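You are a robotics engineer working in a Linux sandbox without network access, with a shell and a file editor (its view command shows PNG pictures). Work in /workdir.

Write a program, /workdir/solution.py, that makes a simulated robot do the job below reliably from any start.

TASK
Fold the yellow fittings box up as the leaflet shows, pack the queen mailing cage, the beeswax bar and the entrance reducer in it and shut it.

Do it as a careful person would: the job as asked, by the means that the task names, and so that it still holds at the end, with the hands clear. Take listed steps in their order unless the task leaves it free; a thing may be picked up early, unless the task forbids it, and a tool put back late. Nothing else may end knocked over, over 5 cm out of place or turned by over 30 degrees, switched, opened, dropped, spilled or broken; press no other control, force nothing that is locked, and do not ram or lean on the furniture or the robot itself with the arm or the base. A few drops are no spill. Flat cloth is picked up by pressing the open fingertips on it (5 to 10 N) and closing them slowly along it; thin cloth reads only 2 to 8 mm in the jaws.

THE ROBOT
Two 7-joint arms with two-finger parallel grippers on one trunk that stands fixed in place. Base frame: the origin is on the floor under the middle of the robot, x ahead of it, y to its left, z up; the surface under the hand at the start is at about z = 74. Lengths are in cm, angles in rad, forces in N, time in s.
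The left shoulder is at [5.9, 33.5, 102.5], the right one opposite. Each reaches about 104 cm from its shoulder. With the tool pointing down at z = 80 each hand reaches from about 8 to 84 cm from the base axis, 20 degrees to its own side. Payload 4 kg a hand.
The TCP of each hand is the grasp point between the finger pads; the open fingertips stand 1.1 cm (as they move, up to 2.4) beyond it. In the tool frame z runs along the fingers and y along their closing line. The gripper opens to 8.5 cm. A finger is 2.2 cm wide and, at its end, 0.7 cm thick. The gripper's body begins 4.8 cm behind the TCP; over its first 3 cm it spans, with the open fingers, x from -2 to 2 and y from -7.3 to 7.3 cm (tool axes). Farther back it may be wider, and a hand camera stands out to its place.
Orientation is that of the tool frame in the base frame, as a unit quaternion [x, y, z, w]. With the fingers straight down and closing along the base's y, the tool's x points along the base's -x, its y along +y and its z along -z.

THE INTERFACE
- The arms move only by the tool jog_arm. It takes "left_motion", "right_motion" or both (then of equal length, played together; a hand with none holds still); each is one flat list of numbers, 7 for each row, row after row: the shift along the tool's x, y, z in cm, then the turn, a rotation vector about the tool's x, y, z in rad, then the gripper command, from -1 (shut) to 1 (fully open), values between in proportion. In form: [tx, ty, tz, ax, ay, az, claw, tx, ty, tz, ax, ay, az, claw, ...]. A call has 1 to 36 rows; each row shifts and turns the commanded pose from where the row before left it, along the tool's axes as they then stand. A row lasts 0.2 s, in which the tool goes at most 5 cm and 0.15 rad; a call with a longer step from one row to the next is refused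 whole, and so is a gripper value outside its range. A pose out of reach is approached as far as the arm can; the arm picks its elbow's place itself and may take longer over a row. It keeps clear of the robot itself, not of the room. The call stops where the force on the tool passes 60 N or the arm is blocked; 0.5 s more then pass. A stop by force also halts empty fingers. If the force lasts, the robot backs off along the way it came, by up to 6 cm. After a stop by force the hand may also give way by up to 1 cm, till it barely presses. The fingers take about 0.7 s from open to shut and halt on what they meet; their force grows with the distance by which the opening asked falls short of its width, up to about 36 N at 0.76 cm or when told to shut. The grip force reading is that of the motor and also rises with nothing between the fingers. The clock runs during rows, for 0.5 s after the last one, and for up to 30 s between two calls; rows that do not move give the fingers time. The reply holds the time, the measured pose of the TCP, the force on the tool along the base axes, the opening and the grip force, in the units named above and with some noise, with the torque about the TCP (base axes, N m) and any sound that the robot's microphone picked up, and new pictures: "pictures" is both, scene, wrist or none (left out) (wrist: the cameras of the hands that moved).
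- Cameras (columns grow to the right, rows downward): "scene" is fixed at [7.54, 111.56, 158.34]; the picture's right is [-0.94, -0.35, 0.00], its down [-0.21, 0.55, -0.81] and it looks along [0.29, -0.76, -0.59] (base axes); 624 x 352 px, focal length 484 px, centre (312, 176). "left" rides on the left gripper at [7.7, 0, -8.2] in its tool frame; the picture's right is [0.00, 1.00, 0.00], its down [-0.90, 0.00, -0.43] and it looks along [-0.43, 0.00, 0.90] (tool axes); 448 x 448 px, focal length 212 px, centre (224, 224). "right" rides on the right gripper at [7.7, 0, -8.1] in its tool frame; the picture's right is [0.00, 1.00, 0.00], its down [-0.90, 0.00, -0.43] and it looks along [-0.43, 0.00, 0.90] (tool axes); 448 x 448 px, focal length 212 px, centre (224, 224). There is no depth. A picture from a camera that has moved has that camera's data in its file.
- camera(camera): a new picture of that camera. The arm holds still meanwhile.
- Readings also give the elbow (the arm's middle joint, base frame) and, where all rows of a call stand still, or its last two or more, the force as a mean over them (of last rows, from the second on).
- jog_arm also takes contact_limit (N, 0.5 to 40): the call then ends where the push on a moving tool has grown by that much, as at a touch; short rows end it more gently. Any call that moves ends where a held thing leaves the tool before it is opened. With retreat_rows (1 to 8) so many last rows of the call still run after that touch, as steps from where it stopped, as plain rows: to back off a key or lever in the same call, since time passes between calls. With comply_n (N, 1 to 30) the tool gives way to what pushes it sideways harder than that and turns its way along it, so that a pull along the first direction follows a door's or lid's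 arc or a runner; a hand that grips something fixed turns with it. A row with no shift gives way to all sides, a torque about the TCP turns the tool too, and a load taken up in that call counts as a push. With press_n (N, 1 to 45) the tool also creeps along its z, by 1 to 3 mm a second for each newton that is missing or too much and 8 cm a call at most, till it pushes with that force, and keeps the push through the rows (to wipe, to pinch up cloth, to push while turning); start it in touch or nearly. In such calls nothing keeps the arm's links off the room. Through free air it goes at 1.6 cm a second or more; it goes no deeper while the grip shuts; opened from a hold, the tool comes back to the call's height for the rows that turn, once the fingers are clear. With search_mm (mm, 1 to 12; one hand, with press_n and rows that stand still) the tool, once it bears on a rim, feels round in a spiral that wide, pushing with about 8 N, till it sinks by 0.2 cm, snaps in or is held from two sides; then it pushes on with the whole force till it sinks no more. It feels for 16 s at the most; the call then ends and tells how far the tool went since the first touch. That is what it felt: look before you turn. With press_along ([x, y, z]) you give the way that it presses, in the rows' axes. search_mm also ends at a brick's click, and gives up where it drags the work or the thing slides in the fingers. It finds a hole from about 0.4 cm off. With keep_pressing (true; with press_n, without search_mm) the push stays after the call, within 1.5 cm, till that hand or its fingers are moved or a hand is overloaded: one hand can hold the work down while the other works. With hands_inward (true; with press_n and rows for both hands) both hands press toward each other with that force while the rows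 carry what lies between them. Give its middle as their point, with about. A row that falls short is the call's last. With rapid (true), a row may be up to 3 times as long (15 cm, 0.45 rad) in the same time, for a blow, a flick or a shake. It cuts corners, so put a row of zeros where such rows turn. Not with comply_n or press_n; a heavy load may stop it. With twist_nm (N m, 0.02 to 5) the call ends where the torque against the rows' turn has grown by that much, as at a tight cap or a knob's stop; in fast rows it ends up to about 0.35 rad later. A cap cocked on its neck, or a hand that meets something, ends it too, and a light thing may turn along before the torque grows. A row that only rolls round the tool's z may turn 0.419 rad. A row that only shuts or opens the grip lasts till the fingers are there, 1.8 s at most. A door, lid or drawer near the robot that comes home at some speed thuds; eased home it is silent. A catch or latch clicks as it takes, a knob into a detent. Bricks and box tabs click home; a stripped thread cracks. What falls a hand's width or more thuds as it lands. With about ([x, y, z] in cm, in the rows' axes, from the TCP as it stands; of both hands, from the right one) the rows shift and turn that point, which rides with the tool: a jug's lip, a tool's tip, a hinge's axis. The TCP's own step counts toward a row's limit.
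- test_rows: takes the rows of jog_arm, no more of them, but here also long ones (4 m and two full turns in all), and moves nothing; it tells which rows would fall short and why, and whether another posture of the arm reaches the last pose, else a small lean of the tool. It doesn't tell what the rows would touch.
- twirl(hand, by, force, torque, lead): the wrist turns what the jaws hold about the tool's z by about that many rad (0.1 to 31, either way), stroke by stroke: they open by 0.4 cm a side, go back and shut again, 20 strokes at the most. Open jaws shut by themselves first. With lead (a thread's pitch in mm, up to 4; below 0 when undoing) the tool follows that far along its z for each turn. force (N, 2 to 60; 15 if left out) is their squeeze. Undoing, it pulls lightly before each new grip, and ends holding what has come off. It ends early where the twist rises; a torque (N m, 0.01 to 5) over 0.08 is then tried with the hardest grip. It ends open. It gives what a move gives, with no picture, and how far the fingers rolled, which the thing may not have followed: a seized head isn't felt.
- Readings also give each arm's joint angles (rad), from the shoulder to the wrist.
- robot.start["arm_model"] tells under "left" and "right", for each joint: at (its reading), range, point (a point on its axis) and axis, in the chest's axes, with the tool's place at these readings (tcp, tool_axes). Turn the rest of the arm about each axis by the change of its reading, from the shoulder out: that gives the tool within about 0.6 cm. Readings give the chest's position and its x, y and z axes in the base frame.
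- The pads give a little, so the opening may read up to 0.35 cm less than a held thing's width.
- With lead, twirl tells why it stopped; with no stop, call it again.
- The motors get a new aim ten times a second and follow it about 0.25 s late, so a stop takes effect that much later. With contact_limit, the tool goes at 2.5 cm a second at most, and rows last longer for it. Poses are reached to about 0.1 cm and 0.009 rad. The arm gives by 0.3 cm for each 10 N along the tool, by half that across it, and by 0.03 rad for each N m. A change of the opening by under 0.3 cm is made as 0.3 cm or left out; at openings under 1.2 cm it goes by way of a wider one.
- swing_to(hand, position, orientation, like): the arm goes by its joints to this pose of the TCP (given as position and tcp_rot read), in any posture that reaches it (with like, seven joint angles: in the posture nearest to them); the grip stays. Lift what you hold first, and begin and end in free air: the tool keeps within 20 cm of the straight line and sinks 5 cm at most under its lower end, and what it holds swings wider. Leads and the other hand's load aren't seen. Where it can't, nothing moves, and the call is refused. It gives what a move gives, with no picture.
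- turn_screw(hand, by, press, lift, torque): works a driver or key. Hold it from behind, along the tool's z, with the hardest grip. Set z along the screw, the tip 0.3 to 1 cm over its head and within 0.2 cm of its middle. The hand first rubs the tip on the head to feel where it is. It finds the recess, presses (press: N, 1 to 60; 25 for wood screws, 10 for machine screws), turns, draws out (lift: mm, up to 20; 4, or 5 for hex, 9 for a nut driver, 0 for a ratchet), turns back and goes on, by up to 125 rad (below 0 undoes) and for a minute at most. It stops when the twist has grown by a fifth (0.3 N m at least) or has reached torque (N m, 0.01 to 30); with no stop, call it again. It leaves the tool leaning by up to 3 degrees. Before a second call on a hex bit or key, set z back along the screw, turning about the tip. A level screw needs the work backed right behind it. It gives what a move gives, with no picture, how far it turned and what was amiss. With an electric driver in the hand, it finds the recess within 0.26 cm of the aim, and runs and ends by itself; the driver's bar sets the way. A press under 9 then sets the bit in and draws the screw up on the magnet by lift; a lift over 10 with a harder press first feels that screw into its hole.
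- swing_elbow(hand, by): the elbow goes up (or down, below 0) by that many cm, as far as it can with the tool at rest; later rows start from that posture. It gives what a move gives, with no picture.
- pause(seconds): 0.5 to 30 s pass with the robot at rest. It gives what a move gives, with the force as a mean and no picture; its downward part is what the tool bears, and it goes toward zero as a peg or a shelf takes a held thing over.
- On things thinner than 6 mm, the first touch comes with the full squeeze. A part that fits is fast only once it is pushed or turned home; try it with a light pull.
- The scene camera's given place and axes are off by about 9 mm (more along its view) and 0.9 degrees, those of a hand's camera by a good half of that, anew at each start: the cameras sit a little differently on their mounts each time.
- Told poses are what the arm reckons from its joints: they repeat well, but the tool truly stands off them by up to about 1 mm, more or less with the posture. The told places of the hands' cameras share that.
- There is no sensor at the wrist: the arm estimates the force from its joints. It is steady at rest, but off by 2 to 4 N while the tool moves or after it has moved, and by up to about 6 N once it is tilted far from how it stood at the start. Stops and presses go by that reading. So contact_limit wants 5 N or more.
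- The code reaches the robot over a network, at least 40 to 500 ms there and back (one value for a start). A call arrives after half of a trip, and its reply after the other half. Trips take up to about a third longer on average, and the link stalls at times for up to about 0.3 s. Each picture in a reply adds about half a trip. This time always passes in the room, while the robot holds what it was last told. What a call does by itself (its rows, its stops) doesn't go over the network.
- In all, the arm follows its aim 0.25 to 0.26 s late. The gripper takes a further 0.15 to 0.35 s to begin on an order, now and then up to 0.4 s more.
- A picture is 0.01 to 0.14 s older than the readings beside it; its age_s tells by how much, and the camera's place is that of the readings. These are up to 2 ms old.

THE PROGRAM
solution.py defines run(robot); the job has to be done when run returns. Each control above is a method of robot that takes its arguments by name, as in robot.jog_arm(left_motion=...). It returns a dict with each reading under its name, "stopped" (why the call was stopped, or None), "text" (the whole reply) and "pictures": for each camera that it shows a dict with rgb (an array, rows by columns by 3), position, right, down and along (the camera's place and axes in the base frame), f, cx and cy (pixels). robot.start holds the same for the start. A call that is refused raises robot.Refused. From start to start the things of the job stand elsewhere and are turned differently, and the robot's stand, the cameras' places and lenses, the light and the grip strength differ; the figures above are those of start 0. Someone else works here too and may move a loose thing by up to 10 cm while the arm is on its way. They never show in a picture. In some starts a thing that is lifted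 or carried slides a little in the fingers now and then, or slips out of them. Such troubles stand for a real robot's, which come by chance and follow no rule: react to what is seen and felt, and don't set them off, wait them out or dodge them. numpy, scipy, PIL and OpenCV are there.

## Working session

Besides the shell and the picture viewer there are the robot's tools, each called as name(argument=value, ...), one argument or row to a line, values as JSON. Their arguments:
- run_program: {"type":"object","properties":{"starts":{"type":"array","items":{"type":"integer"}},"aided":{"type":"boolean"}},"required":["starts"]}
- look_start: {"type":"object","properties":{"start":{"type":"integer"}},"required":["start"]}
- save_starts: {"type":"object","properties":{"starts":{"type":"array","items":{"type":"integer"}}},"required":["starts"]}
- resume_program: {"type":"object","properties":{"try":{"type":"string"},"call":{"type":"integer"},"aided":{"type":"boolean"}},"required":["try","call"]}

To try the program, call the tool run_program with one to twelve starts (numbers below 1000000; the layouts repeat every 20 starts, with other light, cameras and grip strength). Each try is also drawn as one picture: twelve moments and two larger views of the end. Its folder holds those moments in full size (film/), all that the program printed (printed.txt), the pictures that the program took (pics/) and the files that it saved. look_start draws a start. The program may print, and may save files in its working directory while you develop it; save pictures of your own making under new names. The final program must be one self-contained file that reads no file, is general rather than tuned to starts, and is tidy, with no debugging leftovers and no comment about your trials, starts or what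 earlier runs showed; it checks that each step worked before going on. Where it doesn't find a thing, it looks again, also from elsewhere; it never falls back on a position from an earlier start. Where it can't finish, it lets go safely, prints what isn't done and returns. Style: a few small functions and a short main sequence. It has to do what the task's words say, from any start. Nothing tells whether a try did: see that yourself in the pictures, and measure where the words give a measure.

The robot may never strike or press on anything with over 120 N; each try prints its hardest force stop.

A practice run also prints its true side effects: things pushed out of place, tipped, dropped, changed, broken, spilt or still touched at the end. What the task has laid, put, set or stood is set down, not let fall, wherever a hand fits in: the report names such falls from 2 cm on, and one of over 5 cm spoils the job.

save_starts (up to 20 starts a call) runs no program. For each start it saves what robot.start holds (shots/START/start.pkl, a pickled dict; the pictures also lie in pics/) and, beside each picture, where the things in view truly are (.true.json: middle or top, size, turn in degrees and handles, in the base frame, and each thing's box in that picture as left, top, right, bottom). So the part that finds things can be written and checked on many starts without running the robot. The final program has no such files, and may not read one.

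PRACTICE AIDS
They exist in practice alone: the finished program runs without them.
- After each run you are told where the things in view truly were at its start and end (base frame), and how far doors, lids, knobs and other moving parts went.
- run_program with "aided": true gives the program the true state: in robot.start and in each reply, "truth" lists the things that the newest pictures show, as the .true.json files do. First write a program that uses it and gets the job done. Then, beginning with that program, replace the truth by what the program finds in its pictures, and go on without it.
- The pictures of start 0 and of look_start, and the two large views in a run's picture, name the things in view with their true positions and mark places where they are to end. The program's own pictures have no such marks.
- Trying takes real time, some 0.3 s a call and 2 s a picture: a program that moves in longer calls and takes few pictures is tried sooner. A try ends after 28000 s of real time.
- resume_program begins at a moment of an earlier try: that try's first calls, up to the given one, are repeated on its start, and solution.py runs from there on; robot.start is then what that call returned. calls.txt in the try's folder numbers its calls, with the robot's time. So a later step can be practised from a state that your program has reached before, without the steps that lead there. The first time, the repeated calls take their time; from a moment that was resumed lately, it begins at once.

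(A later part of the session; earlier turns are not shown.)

```bash
cd /workdir; ls dev dev/src; wc -l dev/src/*; cat dev/mk3; cat dev/ll
```

```text
dev:
ds.py
fk.py
hands.py
l
lib0.py
lib1.py
lib2.py
ll
mk
mk2
mk3
mont.py
rect.py
src
src_aided
steps.py
vt.py

dev/src:
a_head.py
b_model.py
c_box.py
d_arm.py
f_steps.py
g_rest.py
h_main.py
z_aid.py
z_dev.py
   37 dev/src/a_head.py
  168 dev/src/b_model.py
  151 dev/src/c_box.py
  164 dev/src/d_arm.py
  299 dev/src/f_steps.py
  179 dev/src/g_rest.py
   79 dev/src/h_main.py
   43 dev/src/z_aid.py
   96 dev/src/z_dev.py
 1216 total
#!/bin/bash
# mk3 [first] [last] [verbose panels] [state file]: dev build with logging; "mk3 final" builds the clean one
cd /workdir/dev/src; cat a_head.py b_model.py c_box.py d_arm.py f_steps.py g_rest.py h_main.py | grep -v "DEBUG" > /workdir/solution.py
if [ "$1" != final ]; then cat z_dev.py >> /workdir/solution.py
echo "FIRST=${1:-None}; LAST=${2:-None}; VERBOSE=${3:-None}" >> /workdir/solution.py
[ -n "$4" ] && python3 -c "print('STATE=',open('/workdir/$4','rb').read())" >> /workdir/solution.py; fi
python3 -m py_compile /workdir/solution.py
#!/bin/bash
# ll N [cols]: logs of the newest N runs
for d in $(ls -dt /workdir/runs/* | head -${1:-1} | tac); do echo "#### $d"; cut -c1-${2:-170} $d/log.txt; tail -5 $d/printed.txt; done
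```

```bash
cd /workdir; cat dev/src/a_head.py dev/src/b_model.py dev/src/c_box.py
```

```text
"""Fold the yellow fittings box as its leaflet shows, pack the three things and shut it.

Lengths are in cm and angles in degrees. The box frame stands on the table under the middle of
the box's floor: u runs across the box, away from the robot, and v along it, toward the lid.
A hand's pose is the vector (x, y, z of the TCP, yaw, lean toward x, lean toward y, opening);
at yaw 0 its camera is on the robot's side, and the lean is the way that its wrist is tipped.
"""
import itertools
import re

import cv2
import numpy as np
from scipy.optimize import least_squares
from scipy.spatial.transform import Rotation

TABLE = 74.0
NEAR, FAR = -1, 1
FRONT, BACK = -1, 1
NAMES = {NEAR: "near", FAR: "far"}


class Trouble(Exception):
    """A step did not go as it should."""


def sin(angle):
    return np.sin(np.radians(angle))


def cos(angle):
    return np.cos(np.radians(angle))


def turn(x=0.0, y=0.0, z=0.0):
    return Rotation.from_rotvec([x, y, z], degrees=True).as_matrix()


# ---------------------------------------------------------------- what the box looks like

def both_halves(*corners):
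    return [*corners, *[(-u, v) for u, v in corners[::-1]]]


def cut_out_blank():
    """Each panel's parent, a point on its hinge, the way out from that and its corners, lying flat."""
    panels = {
        "floor": (None, (0, 0), (0, 0), both_halves((8.65, -7.65), (8.65, 7.65))),
        "front wall": ("floor", (0, -7.65), (0, -1), both_halves((8.75, -7.65), (8.75, -12.46))),
        "wall top": ("front wall", (0, -12.46), (0, -1), both_halves((8.35, -12.46), (8.35, -13.13))),
        "inner wall": ("wall top", (0, -13.13), (0, -1), both_halves((8.35, -13.13), (8.05, -17.7))),
        "back wall": ("floor", (0, 7.65), (0, 1), both_halves((8.65, 7.65), (8.65, 12.46))),
        "lid": ("back wall", (0, 12.46), (0, 1), both_halves((8.2, 12.46), (8.2, 26.75))),
        "flap": ("lid", (0, 26.75), (0, 1), both_halves((7.7, 26.75), (6.55, 30.65)))}
    shapes = {
        "side": ((8.65, -7.32), (13.45, -7.32), (13.45, 7.32), (8.65, 7.32)),
        "front ear": ((9.0, -7.32), (13.2, -7.32), (13.2, -11.5), (12.2, -13.33), (9.0, -13.33)),
        "back ear": ((8.95, 7.32), (13.2, 7.32), (13.2, 11.1), (12.2, 12.85), (8.95, 12.85)),
        "wing": ((8.2, 13), (9.65, 13.7), (11.15, 15.25), (12.15, 17.6), (12.15, 24.5), (8.2, 26.05)),
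        "tab": ((3, -17.7), (6.3, -17.7), (6.3, -18), (3, -18)),
        "slot": ((2.9, -7.2), (6.55, -7.2), (6.55, -6.8), (2.9, -6.8))}
    for side, name in NAMES.items():
        hinges = {"side": ("floor", (8.65 * side, 0), (side, 0)), "wing": ("lid", (8.2 * side, 0), (side, 0)),
                  "front ear": (name + " side", (0, -7.32), (0, -1)), "back ear": (name + " side", (0, 7.32), (0, 1)),
                  "tab": ("inner wall", (0, 0), (0, 0)), "slot": ("floor", (0, 0), (0, 0))}
        for part, corners in shapes.items():
            panels[f"{name} {part}"] = *hinges[part], [(side * u, v) for u, v in corners]
    return panels


PANELS = cut_out_blank()


def slab(corners, thickness, axes, origin, shades):
    """A solid to be painted: its two faces, its normal, and the shades of its rim and its faces."""
    faces = np.array([[(*corner, z) for corner in corners] for z in (0, thickness)]) @ axes.T + origin
    return faces, axes[:, 2], shades


def box_solids(place, angles, flat="floor"):
    """The panels of the box at a place (x, y, heading), with these hinges bent and one panel lying flat."""
    frames = {None: (np.eye(3), np.zeros(3))}
    for name, (parent, hinge, out, _) in PANELS.items():
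        (axes, origin), pivot = frames[parent], np.array([*hinge, 0.15])
        fold = turn(*angles.get(name, 0) * np.array([out[1], -out[0]]))
        frames[name] = axes @ fold, origin + axes @ (pivot - fold @ pivot)
    lie = turn(z=place[2]) @ frames[flat][0].T
    start = [*place[:2], TABLE] - lie @ frames[flat][1]
    return [slab(corners, 0.3, lie @ frames[name][0], start + lie @ frames[name][1],
                 (1, 0) if "slot" in name else (0.3, 1)) for name, (*_, corners) in PANELS.items()]


def rim_points(solids):
    """Points along the rims of solids, and the way that the rim runs at each."""
    rings = [faces[1] for faces, _, _ in solids]
    corners = np.concatenate(rings)
    sides = np.concatenate([np.roll(ring, -1, axis=0) for ring in rings]) - corners
    counts = (np.linalg.norm(sides, axis=1) / 0.613).astype(int)
    shares = np.concatenate([(np.arange(count) + 0.5) / max(count, 1) for count in counts])
    corners, sides = np.repeat(corners, counts, axis=0), np.repeat(sides, counts, axis=0)
    return corners + shares[:, None] * sides, sides / np.linalg.norm(sides, axis=1, keepdims=True)


# ---------------------------------------------------------------- matching models to pictures

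def pick(image, pixels):
    return cv2.remap(image, pixels.astype(np.float32), None, cv2.INTER_LINEAR)


def edge_field(image, shrink):
    """Which way each edge of an image faces, with faint and strong edges made nearly alike."""
    small = cv2.resize(image, None, fx=1 / shrink, fy=1 / shrink, interpolation=cv2.INTER_AREA)
    small = cv2.GaussianBlur(small.astype(np.float32), (0, 0), 1.0)
    across, down = cv2.Sobel(small, -1, 1, 0), cv2.Sobel(small, -1, 0, 1)
    strength = np.sqrt(cv2.GaussianBlur(across ** 2 + down ** 2, (0, 0), 2) + 60 ** 2)
    return np.dstack([across / strength, down / strength])


class View:
    """A picture with its camera; mount corrects the camera's told place (cm) and axes (degrees)."""

    def __init__(self, picture, opening, mount=np.zeros(6)):
        self.picture, self.mount = picture, mount
        self.rgb = picture["rgb"].astype(np.float32)
        self.clear = np.ones(self.rgb.shape[:2], np.float32)
        hand = both_halves((18 + 11 * opening, 243 + 3 * opening), (224, 410 - 11 * opening), (224, 448))
        between = both_halves((8.5 * opening, 240), (11.5 * opening, 400))
        cv2.fillConvexPoly(self.clear, np.int32(np.add(hand, [224, 0])), 0)
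        cv2.fillConvexPoly(self.clear, np.int32(np.add(between, [224, 0])), float(opening > 2))
        yellow = np.maximum(self.rgb[..., 0] - self.rgb[..., 2], 0)
        self.attend(yellow * 255 / max(60, np.percentile(yellow, 99)))

    def attend(self, feature):
        """Choose the image whose edges are matched."""
        self.edges = {shrink: edge_field(feature, shrink) for shrink in (1, 2, 4)}

    def camera(self):
        axes = np.transpose([self.picture[name] for name in ("right", "down", "along")])
        return self.picture["position"] + axes @ self.mount[:3], axes @ turn(*self.mount[3:])

    def project(self, points):
        origin, axes = self.camera()
        seen = (points - origin) @ axes
        centre = self.picture["cx"] - 0.5, self.picture["cy"] - 0.5
        return self.picture["f"] * seen[..., :2] / np.maximum(seen[..., 2:], 0.5) + centre

    def paint(self, solids):
        """The solids as this camera would see them, at twice its resolution."""
        image, origin = np.zeros(np.multiply(self.clear.shape, 2), np.uint8), self.camera()[0]
        middles = np.array([faces[1].mean(0) for faces, _, _ in solids])
        order = middles[:, 2] - 0.02 * np.linalg.norm(middles - origin, axis=1) + [s[2][1] == 0 for s in solids]
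        for index in np.argsort(order):
            faces, normal, (rim, face) = solids[index]
            front = int(normal @ (origin - middles[index]) > 0)
            corners = np.int32(16 * (2 * self.project(faces) + 0.5))
            if face:
                cv2.fillConvexPoly(image, cv2.convexHull(corners.reshape(-1, 2)), 255 * rim, shift=4)
            light = 0.55 + 0.45 * max(-0.4, normal[2] * (2 * front - 1))
            cv2.fillConvexPoly(image, corners[front], 255 * face * light, shift=4)
        return image

    def expected(self, solids, shrink):
        clear = self.clear[::shrink, ::shrink, None]
        return edge_field(self.paint(solids), 2 * shrink) * clear

    def marks(self, solids, shrink):
        """For each rim point: the normal of its edge, how far along that the edge is seen, and a weight."""
        points, along = rim_points(solids)
        pixels = self.project(points)
        normals = (self.project(points + 0.1 * along) - pixels)[:, ::-1] * [1, -1]
        normals /= np.linalg.norm(normals, axis=1, keepdims=True) + 1e-9
        lines = ((pixels + 0.5) / shrink - 0.5)[:, None] + np.arange(-8, 9)[:, None] * normals[:, None]
        model, seen = (np.sum(pick(field, lines) * normals[:, None], axis=2)
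                       for field in (self.expected(solids, shrink), self.edges[shrink]))
        model = model[:, 5:12] * np.hanning(9)[1:-1]
        fits = np.stack([np.sum(model * seen[:, k:k + 7], axis=1) for k in range(11)], axis=1)
        best = np.argmax(fits[:, 1:-1] - 0.05 * np.abs(np.arange(-4, 5)), axis=1)
        before, peak, after = (fits[np.arange(len(best)), best + k] for k in range(3))
        shift = best - 4 + np.clip((after - before) / np.maximum(4 * peak - 2 * before - 2 * after, 1e-3), -1, 1)
        return normals, np.sum(normals * pixels, axis=1) + shrink * shift, np.clip(peak / 4 - 0.3, 0, 1)


def agreement(views, solids, shrink=2):
    """How much edge the solids should show, and how much of that the pictures hold."""
    fields = [(view.expected(solids, shrink), view.edges[shrink]) for view in views]
    return np.sum([(np.vdot(model, model), np.vdot(model, seen)) for model, seen in fields], axis=0)


def fit(views, solids_at, guess, slack, shrinks=(4, 2, 1, 1)):
    """The values near a guess at which the solids' rims lie on the edges seen; slack says how near."""
    values = guess = np.array(guess, float)
    for shrink in shrinks:
        marks = [view.marks(solids_at(values), shrink) for view in views]

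        def misfit(trial):
            points = rim_points(solids_at(trial))[0]
            gaps = np.concatenate([np.sum(normals * view.project(points), axis=1) - goals
                                   for view, (normals, goals, _) in zip(views, marks)]) / shrink
            weights = np.concatenate([weights for _, _, weights in marks])
            return np.append(weights * np.sign(gaps) * np.sqrt(np.log1p((2 * gaps) ** 2)), (trial - guess) / slack)

        values = least_squares(misfit, values, x_scale=slack, max_nfev=12).x
    solids_at(values)
    return values


# ---------------------------------------------------------------- finding the box and the things

def ramp(value, low, high):
    return np.clip((value - low) / (high - low), 0, 1).astype(np.float32)


def tints(view):
    """How much redder, bluer and brighter than the green table each pixel is, as logarithms."""
    red, green, blue = cv2.split(np.log(cv2.GaussianBlur(view.rgb, (0, 0), 0.8) + 4))
    red, blue = red - green, blue - green
    table = (view.clear > 0) & (red < 0.04) & (red > -0.25) & (blue < -0.08) & (green > 3.5)
    return [part - np.median(np.append(part[table], [usual] * 999))
            for part, usual in ((red, -0.08), (blue, -0.22), (green, 4.5))]


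def table_mask(view):
    red, blue, bright = tints(view)
    alike = ramp(abs(red), 0.14, 0.1) * ramp(abs(blue + 0.05), 0.3, 0.2) * ramp(abs(bright + 0.4), 1.1, 0.9)
    return alike * (view.rgb[..., 0] < 240)


def card_mask(view):
    red, blue, _ = tints(view)
    return ramp(red - blue, 0.4, 0.8)


def cage_mask(view, box):
    red, blue, bright = tints(view)
    pale = ramp(red + bright, 0.15, 0.35) * ramp(red, 0, 0.06) * ramp(red - blue, 0.5, 0.35)
    return cv2.morphologyEx(pale, cv2.MORPH_CLOSE, np.ones((9, 9)))


def wax_mask(view, box):
    """Orange; where the box lies behind it, redder or paler than the card."""
    red, blue, bright = tints(view)
    warmth, painted = red - blue, view.paint(box.solids())[::2, ::2]
    hue = cv2.cvtColor(cv2.GaussianBlur(view.rgb, (0, 0), 1.5), cv2.COLOR_RGB2HSV)[..., 0]
    card_hue, card_warmth = (np.median(np.append(part[painted > 240], 0)) for part in (hue, warmth))
    unlike = np.maximum(ramp(card_hue - hue, 1.5, 4), ramp(card_warmth - warmth, 0.25, 0.4)) * (painted > 200)
    return ramp(warmth, 0.25, 0.4) * ramp(bright, -1.2, -0.8) * np.where(cv2.dilate(painted, np.ones((5, 5))), unlike, 1)


def reducer_mask(view, box):
    return ramp(tints(view)[0], -0.12, -0.28)


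THINGS = {"queen mailing cage": {"size": (8.2, 3.2, 1.9), "mask": cage_mask, "lane": -4.6},
          "beeswax bar": {"size": (8.4, 3.4, 1.8), "mask": wax_mask, "lane": 4.6},
          "entrance reducer": {"size": (11.0, 1.9, 1.9), "mask": reducer_mask, "lane": 0.0}}


def table_grid(xs, ys):
    return np.stack(np.broadcast_arrays(np.array(xs, float)[:, None], np.array(ys), TABLE), axis=-1)


def best_place(views, masks, points, weights, grid, headings):
    """The score and the place (x, y, heading) at which weighted points fall best on the masks."""
    grid, best = grid.reshape(-1, 1, 3), (-np.inf, None)
    for heading in headings:
        scores = sum(pick(mask * view.clear, view.project(grid + points @ turn(z=heading).T)) @ weights
                     for view, mask in zip(views, masks))
        if scores.max() > best[0]:
            best = scores.max(), np.array([*grid[scores.argmax(), 0, :2], heading])
    return best


def find_thing(view, thing, box):
    """Where a thing lies, flat or on its side, or None if the view does not show it."""
    length, width, height = THINGS[thing]["size"]
    mask = THINGS[thing]["mask"](view, box).astype(np.float32)
    ring = np.array([(x, y, 0) for x in np.linspace(-0.5, 0.5, 7) for y in (-0.5, 0.5)] + [(-0.5, 0, 0), (0.5, 0, 0)])
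    points = np.vstack([ring * [length - 1.5, width / 3, 0], ring * [length + 3.5, width + 3.5, 0]]) + [0, 0, 1.2]
    x, y, _ = view.picture["position"]
    ground = np.maximum(table_mask(view), view.paint(box.solids())[::2, ::2] > 0) * (1 - mask)
    score, place = best_place([view], [mask - ground], points, np.repeat([1, -1], len(ring)) / len(ring),
                              table_grid(x + np.arange(-26, 26, 0.8), y + np.arange(-26, 26, 0.8)), range(0, 180, 12))
    view.attend(255 * mask)
    tries = []
    for across, up in {(width, height), (height, width)}:
        def solids(at):
            corners = both_halves((length / 2, -across / 2), (length / 2, across / 2))
            return [slab(corners, up, turn(z=at[2]), [*at[:2], TABLE], (0.9, 1))]

        fitted = fit([view], solids, place, np.array([2, 2, 15]))
        expected, found = agreement([view], solids(fitted))
        tries.append((found / max(expected, 100), *fitted))
    share, *place = max(tries)
    DEBUG[:] = score, share
    return np.array(place) if score + share > 2 else None


def free_table(views, box, grid):
    """Which points of a grid some view shows to be bare table or the blank."""
    masks = [np.maximum(table_mask(view), cv2.dilate(view.paint(box.solids())[::2, ::2], np.ones((7, 7))) > 0)
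             for view in views]
    return np.max([pick(mask * view.clear, view.project(grid)) for view, mask in zip(views, masks)], axis=0) > 0.5


class Box:
    """Where the box stands and how far its hinges are bent."""

    def __init__(self):
        self.place, self.angles, self.flat = None, {}, "floor"

    def solids(self, place=None, angles=()):
        return box_solids(self.place if place is None else place, {**self.angles, **dict(angles)}, self.flat)

    def find(self, views):
        """Search the whole table for the box."""
        points = []
        for faces, _, _ in self.solids((0, 0, 0)):
            rim, middle = rim_points([(faces, 0, 0)])[0], faces[1].mean(0)
            points += [middle + share * (rim[::int(4 / share)] - middle) - [0, 0, TABLE] for share in (0.4, 0.8)]
        points, masks = np.vstack(points), [card_mask(view) - table_mask(view) for view in views]
        grid, headings = table_grid(np.arange(24, 72, 1.5), np.arange(-12, 48, 1.5)), range(-60, 61, 5)
        for _ in range(2):
            x, y, heading = self.place = best_place(views, masks, points, np.ones(len(points)), grid, headings)[1]
            grid, headings = table_grid(*np.add.outer([x, y], np.arange(-3, 3, 0.5))), heading + np.arange(-6, 7)
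        return self.settle(views)

    def follow(self, views):
        """Bring the place up to date, with a wide search if the box is not where it was."""
        near = self.settle(views), *self.place
        share, *place = near if near[0] > 0.55 else max(near, (self.find(views) - 0.1, *self.place))
        self.place = np.array(place)
        if share < 0.3:
            raise Trouble("the box cannot be made out")

    def measure(self, views, *panels):
        """Try panels at all of their angles and keep those that the pictures bear out best."""
        def score(angles):
            expected, found = agreement(views, self.solids(angles=zip(panels, angles)))
            return found - 0.3 * expected

        spans = [range(-48, 121, 4) if "ear" in panel else range(0, 109, 4) for panel in panels]
        self.angles.update(zip(panels, max(itertools.product(*spans), key=score)))
        self.settle(views, panels)
        return self.angles[panels[0]]

    def settle(self, views, panels=()):
        """Fit the place and the bent hinges. Tells what share of the box's edges is then seen."""
        names = list(self.angles)
        values = fit(views, lambda trial: self.solids(trial[:3], zip(names, trial[3:])),
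                     [*self.place, *self.angles.values()],
                     np.array([1, 1, 2, *[4 if name in panels else 1 for name in names]]))
        expected, found = agreement(views, self.solids(values[:3], zip(names, values[3:])))
        self.place = values[:3]
        self.angles.update((name, angle) for name, angle in zip(names, values[3:]) if name in panels)
        return found / max(expected, 300)
```

```bash
cd /workdir; cat dev/src/d_arm.py dev/src/f_steps.py
```

```text
# ---------------------------------------------------------------- the arms

DOWN = np.diag([-1.0, 1.0, -1.0])
WRIST = 33.3


def attitude(yaw, lean_x, lean_y):
    return turn(-lean_y, lean_x) @ turn(z=yaw) @ DOWN


def finger_length(opening):
    """How far the fingertips stand beyond the TCP."""
    return np.interp(opening, [2.1, 4.24, 6.44, 7.5, 8.52], [2.39, 2.23, 1.76, 1.45, 1.07])


def in_steps(start, way, step, twist=8.0):
    """The poses of the rows that lead from start through the poses of a way."""
    rows = []
    for goal in way:
        change = goal - start
        angle = abs(change[3]) + np.hypot(*change[4:6])
        count = int(max(np.linalg.norm(change[:3]) / step, angle / twist)) + 1
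        rows += [np.append((start + change * k / count)[:6], goal[6]) for k in range(1, count + 1)]
        start = goal
    return rows


def as_motion(start, rows):
    """Poses as the flat list of steps that jog_arm takes."""
    motion = []
    for row in rows:
        axes = attitude(*start[3:6])
        motion += [*axes.T @ (row - start)[:3],
                   *Rotation.from_matrix(axes.T @ attitude(*row[3:6])).as_rotvec(),
                   np.clip(row[6] / 4.26 - 1, -1, 1)]
        start = row
    return [float(value) for value in motion]


class Arm:
    def __init__(self, robot, side, box):
        self.robot, self.side, self.box = robot, side, box
        self.sign = 1 if side == "left" else -1
        self.shoulder = np.add(robot.start["arm_model"][side]["point"][1], robot.start["chest position"])
        self.reading, self.mount, self.carrying, self.clicked = robot.start, np.zeros(6), False, False
        roll = np.degrees(self.read("joint angles")[6])
        self.aim = np.array([0, 0, 0, self.sign * (160 - roll), 0, 0, self.read("grip_width")])
        self.aim = self.measured()

    def read(self, name):
        return np.array(self.reading[f"{self.side}_{name}"])

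    def view(self):
        picture = self.robot.camera(camera=self.side)["pictures"][self.side]
        return View(picture, self.read("grip_width"), self.mount)

    def measured(self):
        """The pose that the hand has, with the opening last asked for."""
        axes = Rotation.from_quat(self.read("tcp_rot")).as_matrix()
        lean = -np.degrees(axes[:2, 2]) / np.sinc(np.arccos(min(1, -axes[2, 2])) / np.pi)
        rest = attitude(self.aim[3], *lean).T @ axes
        yaw = self.aim[3] - np.degrees(np.arctan2(rest[1, 0], rest[0, 0]))
        return np.array([*self.read("position"), yaw, *lean, self.aim[6]])

    def height(self):
        """The fingertips' height over the table."""
        pose = self.measured()
        return pose[2] + attitude(*pose[3:6])[2, 2] * finger_length(self.read("grip_width")) - TABLE

    def over(self, tip, yaw, lean=(0, 0), opening=0.0, off=(0, 0)):
        """The pose that brings the point off of the fingertips to tip, given in the base frame.

        The hand leans a little more or less where its wrist would be too near to the
        shoulder or too far from it.
        """
        tip, lean = np.add(tip, [0, 0, TABLE]), np.array(lean, float)
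        for _ in range(3):
            arm = tip - WRIST * attitude(0, *lean)[:, 2] - self.shoulder
            span = np.linalg.norm(arm)
            excess = span - np.clip(span, 25.5, 71.5)
            lean -= np.degrees(excess / WRIST) * arm[:2] / np.linalg.norm(arm[:2])
        tcp = tip - attitude(yaw, *lean) @ [*off, finger_length(opening)]
        return np.array([*tcp, yaw, *lean, opening])

    def at(self, tip, yaw, lean=(0, 0), opening=0.0, off=(0, 0)):
        """As over, but in the box frame."""
        x, y, heading = self.box.place
        axes = turn(z=heading)
        return self.over(axes @ tip + [x, y, 0], yaw + heading, axes[:2, :2] @ lean, opening, off)

    def move(self, way, step=4.0, twist=8.0, **options):
        """Go through the poses of a way. Tells whether a touch that was asked for ended it."""
        rows = in_steps(self.aim, way, step, twist)
        while rows:
            motion = {self.side + "_motion": as_motion(self.aim, rows[:36])}
            self.reading = self.robot.jog_arm(**motion, **options)
            self.clicked |= "click" in self.reading["text"]
            why = self.reading["stopped"] or re.search(r".*out of reach.*|$", self.reading["text"])[0]
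            done = int(re.search(r"row (\d+)|$", why)[1] or 36)
            self.aim, rows = rows[:done][-1], rows[done:]
            if "as was asked" in why:
                self.aim = np.append(self.measured()[:3], self.aim[3:])
                return True
            if why or "press_n" in options:
                goal, self.aim = self.aim, self.measured()
            if "held thing left" in why and not self.carrying:
                rows = in_steps(self.aim, [goal] + rows, step, twist)
            elif why:
                raise Trouble(why)
        return False

    def shifted(self, shift=(0, 0, 0), opening=None):
        return np.array([*self.aim[:3] + shift, *self.aim[3:6], self.aim[6] if opening is None else opening])

    def grip(self, opening):
        self.move([self.shifted(opening=opening)] * 5)
        return self.read("grip_width")

    def touch(self, goal):
        return self.move([goal], step=0.25, contact_limit=5)

    def press(self, force):
        """Press straight down, and keep pressing till the hand moves again."""
        down = [float(value) for value in -attitude(*self.aim[3:6])[2]]
        self.move([self.aim] * 8, press_n=force, keep_pressing=True, press_along=down)

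    def rise(self, height):
        """Lift the fingertips straight up to at least that height, easing off a press first."""
        for _ in range(2):
            up = height - self.height()
            if up > 0.5:
                self.aim = self.measured()
                self.move([self.shifted((0, 0, min(up, z))) for z in (0.5, 1.0, 2.0, up)])
                self.aim = self.measured()

    def lift_elbow(self):
        self.reading = self.robot.swing_elbow(hand=self.side, by=40)

    def let_go(self):
        """Put down what the hand holds, open it a little and draw it back."""
        self.aim, holding = self.measured(), self.carrying and self.read("grip_width") > self.aim[6] + 0.2
        self.carrying = False
        if holding:
            self.touch(self.shifted((0, 0, -self.height())))
        if self.height() < 15:
            self.grip(min(self.read("grip_width") + 1.5, 8.5))
            self.move([self.shifted(-back * attitude(*self.aim[3:6])[:, 2]) for back in (1, 2, 8)], step=1)

    def travel(self, goal, height=11.0):
        """Go up to a clear height, across, and down to goal."""
        self.rise(height)
        above = goal.copy()
        above[2] = max(goal[2], TABLE + height + finger_length(goal[6]))
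        self.move([above, goal])
        for allowed in (0.2, 0.25, 0.5):
            error = self.measured() - goal
            if np.linalg.norm(error[:3]) < allowed and np.linalg.norm(error[3:6]) < 6 * allowed:
                self.aim[:3] += error[:3] / 2
                return
            self.aim = self.measured()
            self.move([goal])
        raise Trouble(f"the {self.side} hand does not get to its place")


# ---------------------------------------------------------------- folding

def hover(job, arm, pose_at, height=11.0):
    """Bring a hand over its place on the box, and follow the box if that has moved."""
    for _ in range(3):
        goal = pose_at(height)
        arm.travel(goal, height)
        job.look()
        if np.linalg.norm((pose_at(height) - goal)[:3]) < 1.0:
            return
    raise Trouble("the box keeps moving")


def pin(job, arm, u, v, yaw, lean=0.0, opening=3.0):
    """Hold the card down on the table with the fingertips."""
    off = (-1.1 * np.sign(round(attitude(yaw, 0, lean)[2, 0], 1)), 0)

    def pose_at(z):
        return arm.at((u, v, z), yaw, (0, lean), opening, off)

    hover(job, arm, pose_at)
    arm.move([pose_at(1.5)])
    if not arm.touch(pose_at(-0.5)):
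        raise Trouble("the hand found nothing to hold down")
    arm.press(30)


def across(arm, hinge, out, yaw):
    """Poses in the plane across a hinge: the fingers' inner side r out from it and z up."""
    off = (-1.1 * np.sign(attitude(yaw, 0, 0)[:2, 0] @ out), 0)
    return lambda r, z: arm.at((*np.add(hinge, np.multiply(out, r)), z), yaw, opening=3, off=off)


def pry_up(job, arm, at, width, top=70):
    """Raise a panel that lies flat: push the fingertips on its cut edge and lift that."""
    hover(job, arm, lambda z: at(width + 1, z))
    arm.move([at(width + 1, 0.8)])
    arm.touch(at(width + 1, -0.3))
    floor = np.clip(arm.height(), 0.03, 0.12)
    radius = width - 1.3
    arm.move([at(width + 0.8, floor), at(radius, floor)], step=0.4)
    arc = [(radius + angle / 175, angle) for angle in range(10, top + 1, 10)]
    arm.move([at(r * cos(angle), floor + r * sin(angle)) for r, angle in arc], step=0.8)
    clear = width + 0.8
    arm.move([at(clear * cos(top), clear * sin(top)), at(width + 1.5, clear * sin(top))], step=1)


def sweep(at, width, first, last):
    """The way on which the fingers lead a raised panel from one angle to another."""
    radius = width - 0.75
    return [at(width * cos(angle) + 0.15, min(radius - 0.2, width * sin(angle) - 1.3)) if angle <= 90
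            else at(radius * cos(angle) + 0.15 * sin(angle), 0.15 + radius * sin(angle) - 0.15 * cos(angle))
            for angle in np.linspace(first, last, int(abs(last - first) / 7) + 2)]


def get_under(job, arm, at, width, panel):
    """Put the fingertips beside a panel's edge, with that raised enough to go under it."""
    for _ in range(3):
        if job.box.angles.get(panel, 0) > 18:
            hover(job, arm, lambda z: at(width + 1.5, z))
            return arm.move([at(width + 1.5, 0.75)])
        pry_up(job, arm, at, width)
        arm.travel(at(width - 2, 11))
        job.box.angles[panel] = 26
        job.look()
        job.measure(panel)
    raise Trouble(f"the {panel} does not lift")


def fold_side(job, side):
    """Fold a side well past upright, so that it springs back to upright."""
    folder, holder = (job.right, job.left) if side == NEAR else (job.left, job.right)
    panel = NAMES[side] + " side"
    at = across(folder, (8.65 * side, 0), (side, 0), 0 if side == NEAR else 180)
    folder.travel(at(9, 14))
    pin(job, holder, -5.5 * side, 0, 180 if side == NEAR else 0)
    get_under(job, folder, at, 4.8, panel)
    folder.move(sweep(at, 4.8, 25, 150))
    r, z = -3.9, 1.6
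    for _ in range(12):
        folder.move([at(r, z)], step=0.3)
        if folder.height() < 1.85:
            break
        deeper = np.clip(folder.height() - 1.8, 0.15, 0.4)
        r, z = r - 0.4 * deeper, z - deeper
    folder.move(sweep(at, 4.8, 150, 75) + [at(3, 3.9), at(3, 11)])
    job.overview({panel: 85, NAMES[side] + " front ear": -34, NAMES[side] + " back ear": -34})
    return job.measure(panel) > 78


def fold_ear(job, arm, side, end, yaw):
    """Swing an ear in with the shut fingers, far enough that it stays square."""
    half_u, half_v = (1.1, 0.8) if yaw % 180 == 0 else (0.8, 1.1)

    def behind(angle, z=1.3):
        gap = 0.15 + half_u * abs(cos(angle)) + half_v * abs(sin(angle))
        inward, along = 4 * sin(angle) - gap * cos(angle), 4 * cos(angle) + gap * sin(angle)
        lean = (10 * side * cos(angle), 10 * end * sin(angle))
        return arm.at((side * (8.65 - inward), end * (7.32 + along), z), yaw, lean)

    hover(job, arm, lambda z: behind(-62, z))
    angles = [*np.linspace(-62, 165, 24), 165, 165, 165, *np.linspace(150, 65, 7)]
    arm.move([behind(angle) for angle in angles] + [behind(65, 11)])


def fold_ears(job, arm, end, yaw, least):
    ears = {side: f"{name} {'front' if end == FRONT else 'back'} ear" for side, name in NAMES.items()}
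    for side, ear in ears.items():
        if job.box.angles[ear] < least:
            fold_ear(job, arm, side, end, yaw)
            job.box.angles[ear] = 84
    job.overview()
    return min(job.measure(ear) for ear in ears.values()) >= least


def fold_front_ears(job):
    pin(job, job.left, 0, 6, 90, lean=25)
    job.box.angles.update({"near side": 82, "far side": 82})
    return fold_ears(job, job.right, FRONT, 0, 70)


def on_inner_wall(front_wall, wall_top, inner_wall, out):
    """(v, z) of a point on the inner wall's outer face, at these angles of the three hinges."""
    a, b, c = np.cumsum([front_wall, wall_top, inner_wall])
    return np.array([-7.65 - 4.81 * cos(a) - 0.67 * cos(b) - out * cos(c) - 0.15 * sin(c),
                     0.15 + 4.81 * sin(a) + 0.67 * sin(b) + out * sin(c) - 0.15 * cos(c)])


def roll_front(job):
    """Raise the front wall and roll the inner wall down over the ears, between the jaws."""
    arm = job.right

    def finger(point, lean, opening, thickness=0.0):
        return arm.at((4.5, *point), -180, (0, -lean), opening, (0, -opening / 2 - thickness))

    at = across(arm, (0, -7.65), (0, -1), -90)
    for _ in range(5):
        pry_up(job, arm, at, 10.0, top=60)
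        job.box.angles.update({"front wall": 11, "wall top": 11})
        hover(job, arm, lambda z: finger((-19.5, z), 40, 0, 0.7))
        if on_inner_wall(job.measure("front wall", "wall top"), job.box.angles["wall top"], 0, 4.5)[1] > 1.9:
            break
    else:
        raise Trouble("the front wall does not lift")
    arm.move([finger((-19.5, 3), 40, 0, 0.7)])
    arm.move([finger((v, 1.4), 40, 0, 0.7) for v in (-19.5, -15.3)], step=1, contact_limit=15)
    points = [on_inner_wall(11 + 77 * f, 12 + 10 * f, 1 + 5 * f, 3.2) for f in np.linspace(0, 1, 10)]
    arm.move([finger(point, 40, np.interp(point[1], [5, 8], [0, 5.35]), 0.7) for point in points], step=1)
    arm.move([finger(on_inner_wall(90, top, inner, 3.3), 40, 5.35, thickness)
              for top, inner, thickness in ((35, 10, 0.5), (48, 16, 0.25), (60, 24, 0))], step=0.4)
    way = []
    for top, inner in ((65, 35), (65, 53), (66, 69), (68, 82), (70, 92), (75, 97), (80, 100)):
        point = on_inner_wall(90, top, inner, 3.3)
        jaws = point - [-7.8, min(2.4, point[1])]
        way.append(finger(point, np.degrees(np.arctan2(jaws[1], jaws[0])), np.hypot(*jaws)))
    arm.move(way, step=0.3, twist=3)


def seat_tabs(job):
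    """With the walls pinched together, press on the wall top till the tabs click into the slots."""
    left, right = job.left, job.right

    def pose_at(z):
        return left.at((-6, -7.0, z), 0, (-14, 12), off=(1.1, 0))

    left.clicked = right.clicked = False
    left.travel(pose_at(6.6), 10)
    left.touch(pose_at(4.5))
    for _ in range(3):
        right.grip(0.3)
        left.press(35)
        right.grip(1.22)
        if left.clicked or right.clicked:
            break
    return left.clicked or right.clicked


def fold_front(job):
    pin(job, job.left, 0, 6, 90, lean=25)
    roll_front(job)
    clicked = seat_tabs(job)
    job.overview({"front wall": 89.5, "wall top": 87, "inner wall": 93.5, "near side": 89.3, "far side": 89.3,
                  "near front ear": 89.6, "far front ear": 89.6})
    return clicked


def clamp_pose(arm, z=2.2, opening=0.0, tilt=0.0):
    """The jaws on either side of the front wall, with the tray tilted about its front edge."""
    tip = turn(x=tilt) @ [0, 0.48, z] - [0, 7.8, 0]
    return arm.at(tip, -180, (0, -tilt), opening)


def clamp_front(job):
    arm = job.right
    hover(job, arm, lambda z: clamp_pose(arm, z, 3.5))
    if arm.move([clamp_pose(arm, 6, 3.5), clamp_pose(arm, 2.2, 3.5)], step=1, contact_limit=10):
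        raise Trouble("the fingers came down on the front wall")
    if not 0.6 < arm.grip(0) < 1.4:
        raise Trouble("the front wall is not between the fingers")


def fold_back_ears(job):
    clamp_front(job)
    return fold_ears(job, job.left, BACK, 270, 80)


def on_lid(back_wall, lid, out):
    """(v, z) of a point on the lid's outer face, at these angles of the two hinges."""
    slope = back_wall + lid
    return np.array([7.65 + 4.81 * cos(back_wall) + out * cos(slope) + 0.15 * sin(slope),
                     0.15 + 4.81 * sin(back_wall) + out * sin(slope) - 0.15 * cos(slope)])


def under_lid(arm, point, u=0.0):
    return arm.at((u, *point), 180, (0, 50), off=(0, 0.7))


def raise_back(job):
    """Raise the back wall with the lid.

    The right hand, clamped on the front wall, tips the tray so that the left gets under the lid.
    """
    left, right = job.left, job.right
    out = 12.6 if job.box.angles.get("flap", 0) > 30 else 16.5
    clamp_front(job)
    left.travel(under_lid(left, (18 + out, 1.6)), 22)
    right.move([clamp_pose(right, tilt=10)], twist=3)
    if left.move([under_lid(left, (12.46 + out, 1.6))], step=1, contact_limit=10):
        raise Trouble("the hand does not get under the lid")
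    right.move([clamp_pose(right)], twist=3)
    angles = [*range(10, 91, 10), 90, 70, 50, 35, 20]
    way = [under_lid(left, on_lid(angle, 8, np.interp(angle, [40, 80], [out, 10]))) for angle in angles]
    left.move(way + [under_lid(left, (35, 10))], step=2)
    job.overview({"back wall": 37, "lid": 5})
    return job.measure("back wall", "lid") > 25


def lay_lid_back(job):
    """Lay the lid on the table again, where its wings and flap can be creased."""
    arm = job.left
    clamp_front(job)
    points = [on_lid(angle, 0, 12) + [-0.8 * sin(angle), 0.3 + 0.8 * cos(angle)] for angle in range(55, 0, -10)]
    arm.travel(arm.at((0, 14, 20), 180, (0, 15)), 22)
    arm.move([arm.at((0, *point), 180, (0, 15)) for point in points + [(24.4, 0.45)] * 3], step=2)
    job.overview({"back wall": 7, "lid": 4})
    return job.measure("back wall", "lid") < 15


def crease(job, panel, hinge, out, yaw, top):
    """Fold a wing or the flap over to top; it keeps a good half of that."""
    arm = job.left
    at = across(arm, hinge, out, yaw)
    arm.travel(arm.at((0, 36, 14), yaw, opening=3), 14)
    pin(job, job.right, 3 if out[0] < 0 else -3, 16.5, -90, lean=-30, opening=4.5)
    job.box.flat = "lid"
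    get_under(job, arm, at, 3.9, panel)
    dwell = [at(-3.2, 0.3)] + [at(-3.2, -0.1)] * 3 if top > 160 else sweep(at, 3.9, top, top)
    arm.move(sweep(at, 3.9, 25, top) + dwell + sweep(at, 3.9, top, 50) + [at(3.5, 3), at(3.5, 11)])
    kept = 0.57 * (top - 12)
    job.overview({panel: kept})
    return job.measure(panel) > kept - 12


# ---------------------------------------------------------------- shutting

def astride_lid(arm, lid, opening, tilt):
    """One finger on the lid and the other outside the flap; tilt turns the hand off the lid's plane."""
    return arm.at((3, *on_lid(90, lid, 8)), 180, (0, 90 - lid - tilt), opening, (0, -opening / 2))


def shut_lid(job):
    """Swing the lid over, squeeze the flap in behind the front wall and push the lid home."""
    left, right = job.left, job.right

    def on_wall(z):
        return right.at((-3, -7.4, z), -180, (0, -45), 1.5, (0, -0.75))

    hover(job, right, on_wall)
    right.move([on_wall(6)])
    right.touch(on_wall(4.5))
    right.press(15)
    job.look()
    left.travel(under_lid(left, (33, 7), 3), 22)
    stations = (22, 5, 11), (45, 8, 12), (60, 8, 11), (75, 8, 10), (90, 10, 8.5), (90, 20, 8.5), (90, 30, 8.5), (90, 40, 8.5)
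    left.move([under_lid(left, on_lid(*station), 3) for station in stations], step=2)
    left.move([astride_lid(left, 45, 0, 0)] + [astride_lid(left, 45, min(w, 8.4), -3) for w in range(11)])
    left.move([astride_lid(left, 52, 8.4, 5), astride_lid(left, 58, 8.4, 17)], step=1)
    left.move([astride_lid(left, 58, 8.4 - 2.2 * f, 17 + 9 * f) for f in (*np.linspace(0, 1, 7), 1, 1)])
    left.move([astride_lid(left, lid, 6.2, 26) for lid in (65, 70, 75, 78)], step=0.3)
    left.move([astride_lid(left, 78, 6.2 + 1.2 * f, 26 - 8 * f) for f in np.linspace(0, 1, 4)]
              + [astride_lid(left, 80, 7.4, 8)])
    right.aim = right.measured()
    right.move([right.shifted(-8 * attitude(*right.aim[3:6])[:, 2])], step=1)
    left.move([astride_lid(left, lid, 7.4, tilt) for lid, tilt in ((86, -2), (90, -7), (92, -9))], step=0.5)
    job.overview({"back wall": 88, "lid": 92, "flap": 87, "near wing": 89, "far wing": 89})
    tucked = job.measure("back wall", "lid") + job.box.angles["lid"] > 174
    return tucked and min(job.measure(name + " wing") for name in NAMES.values()) > 70
```

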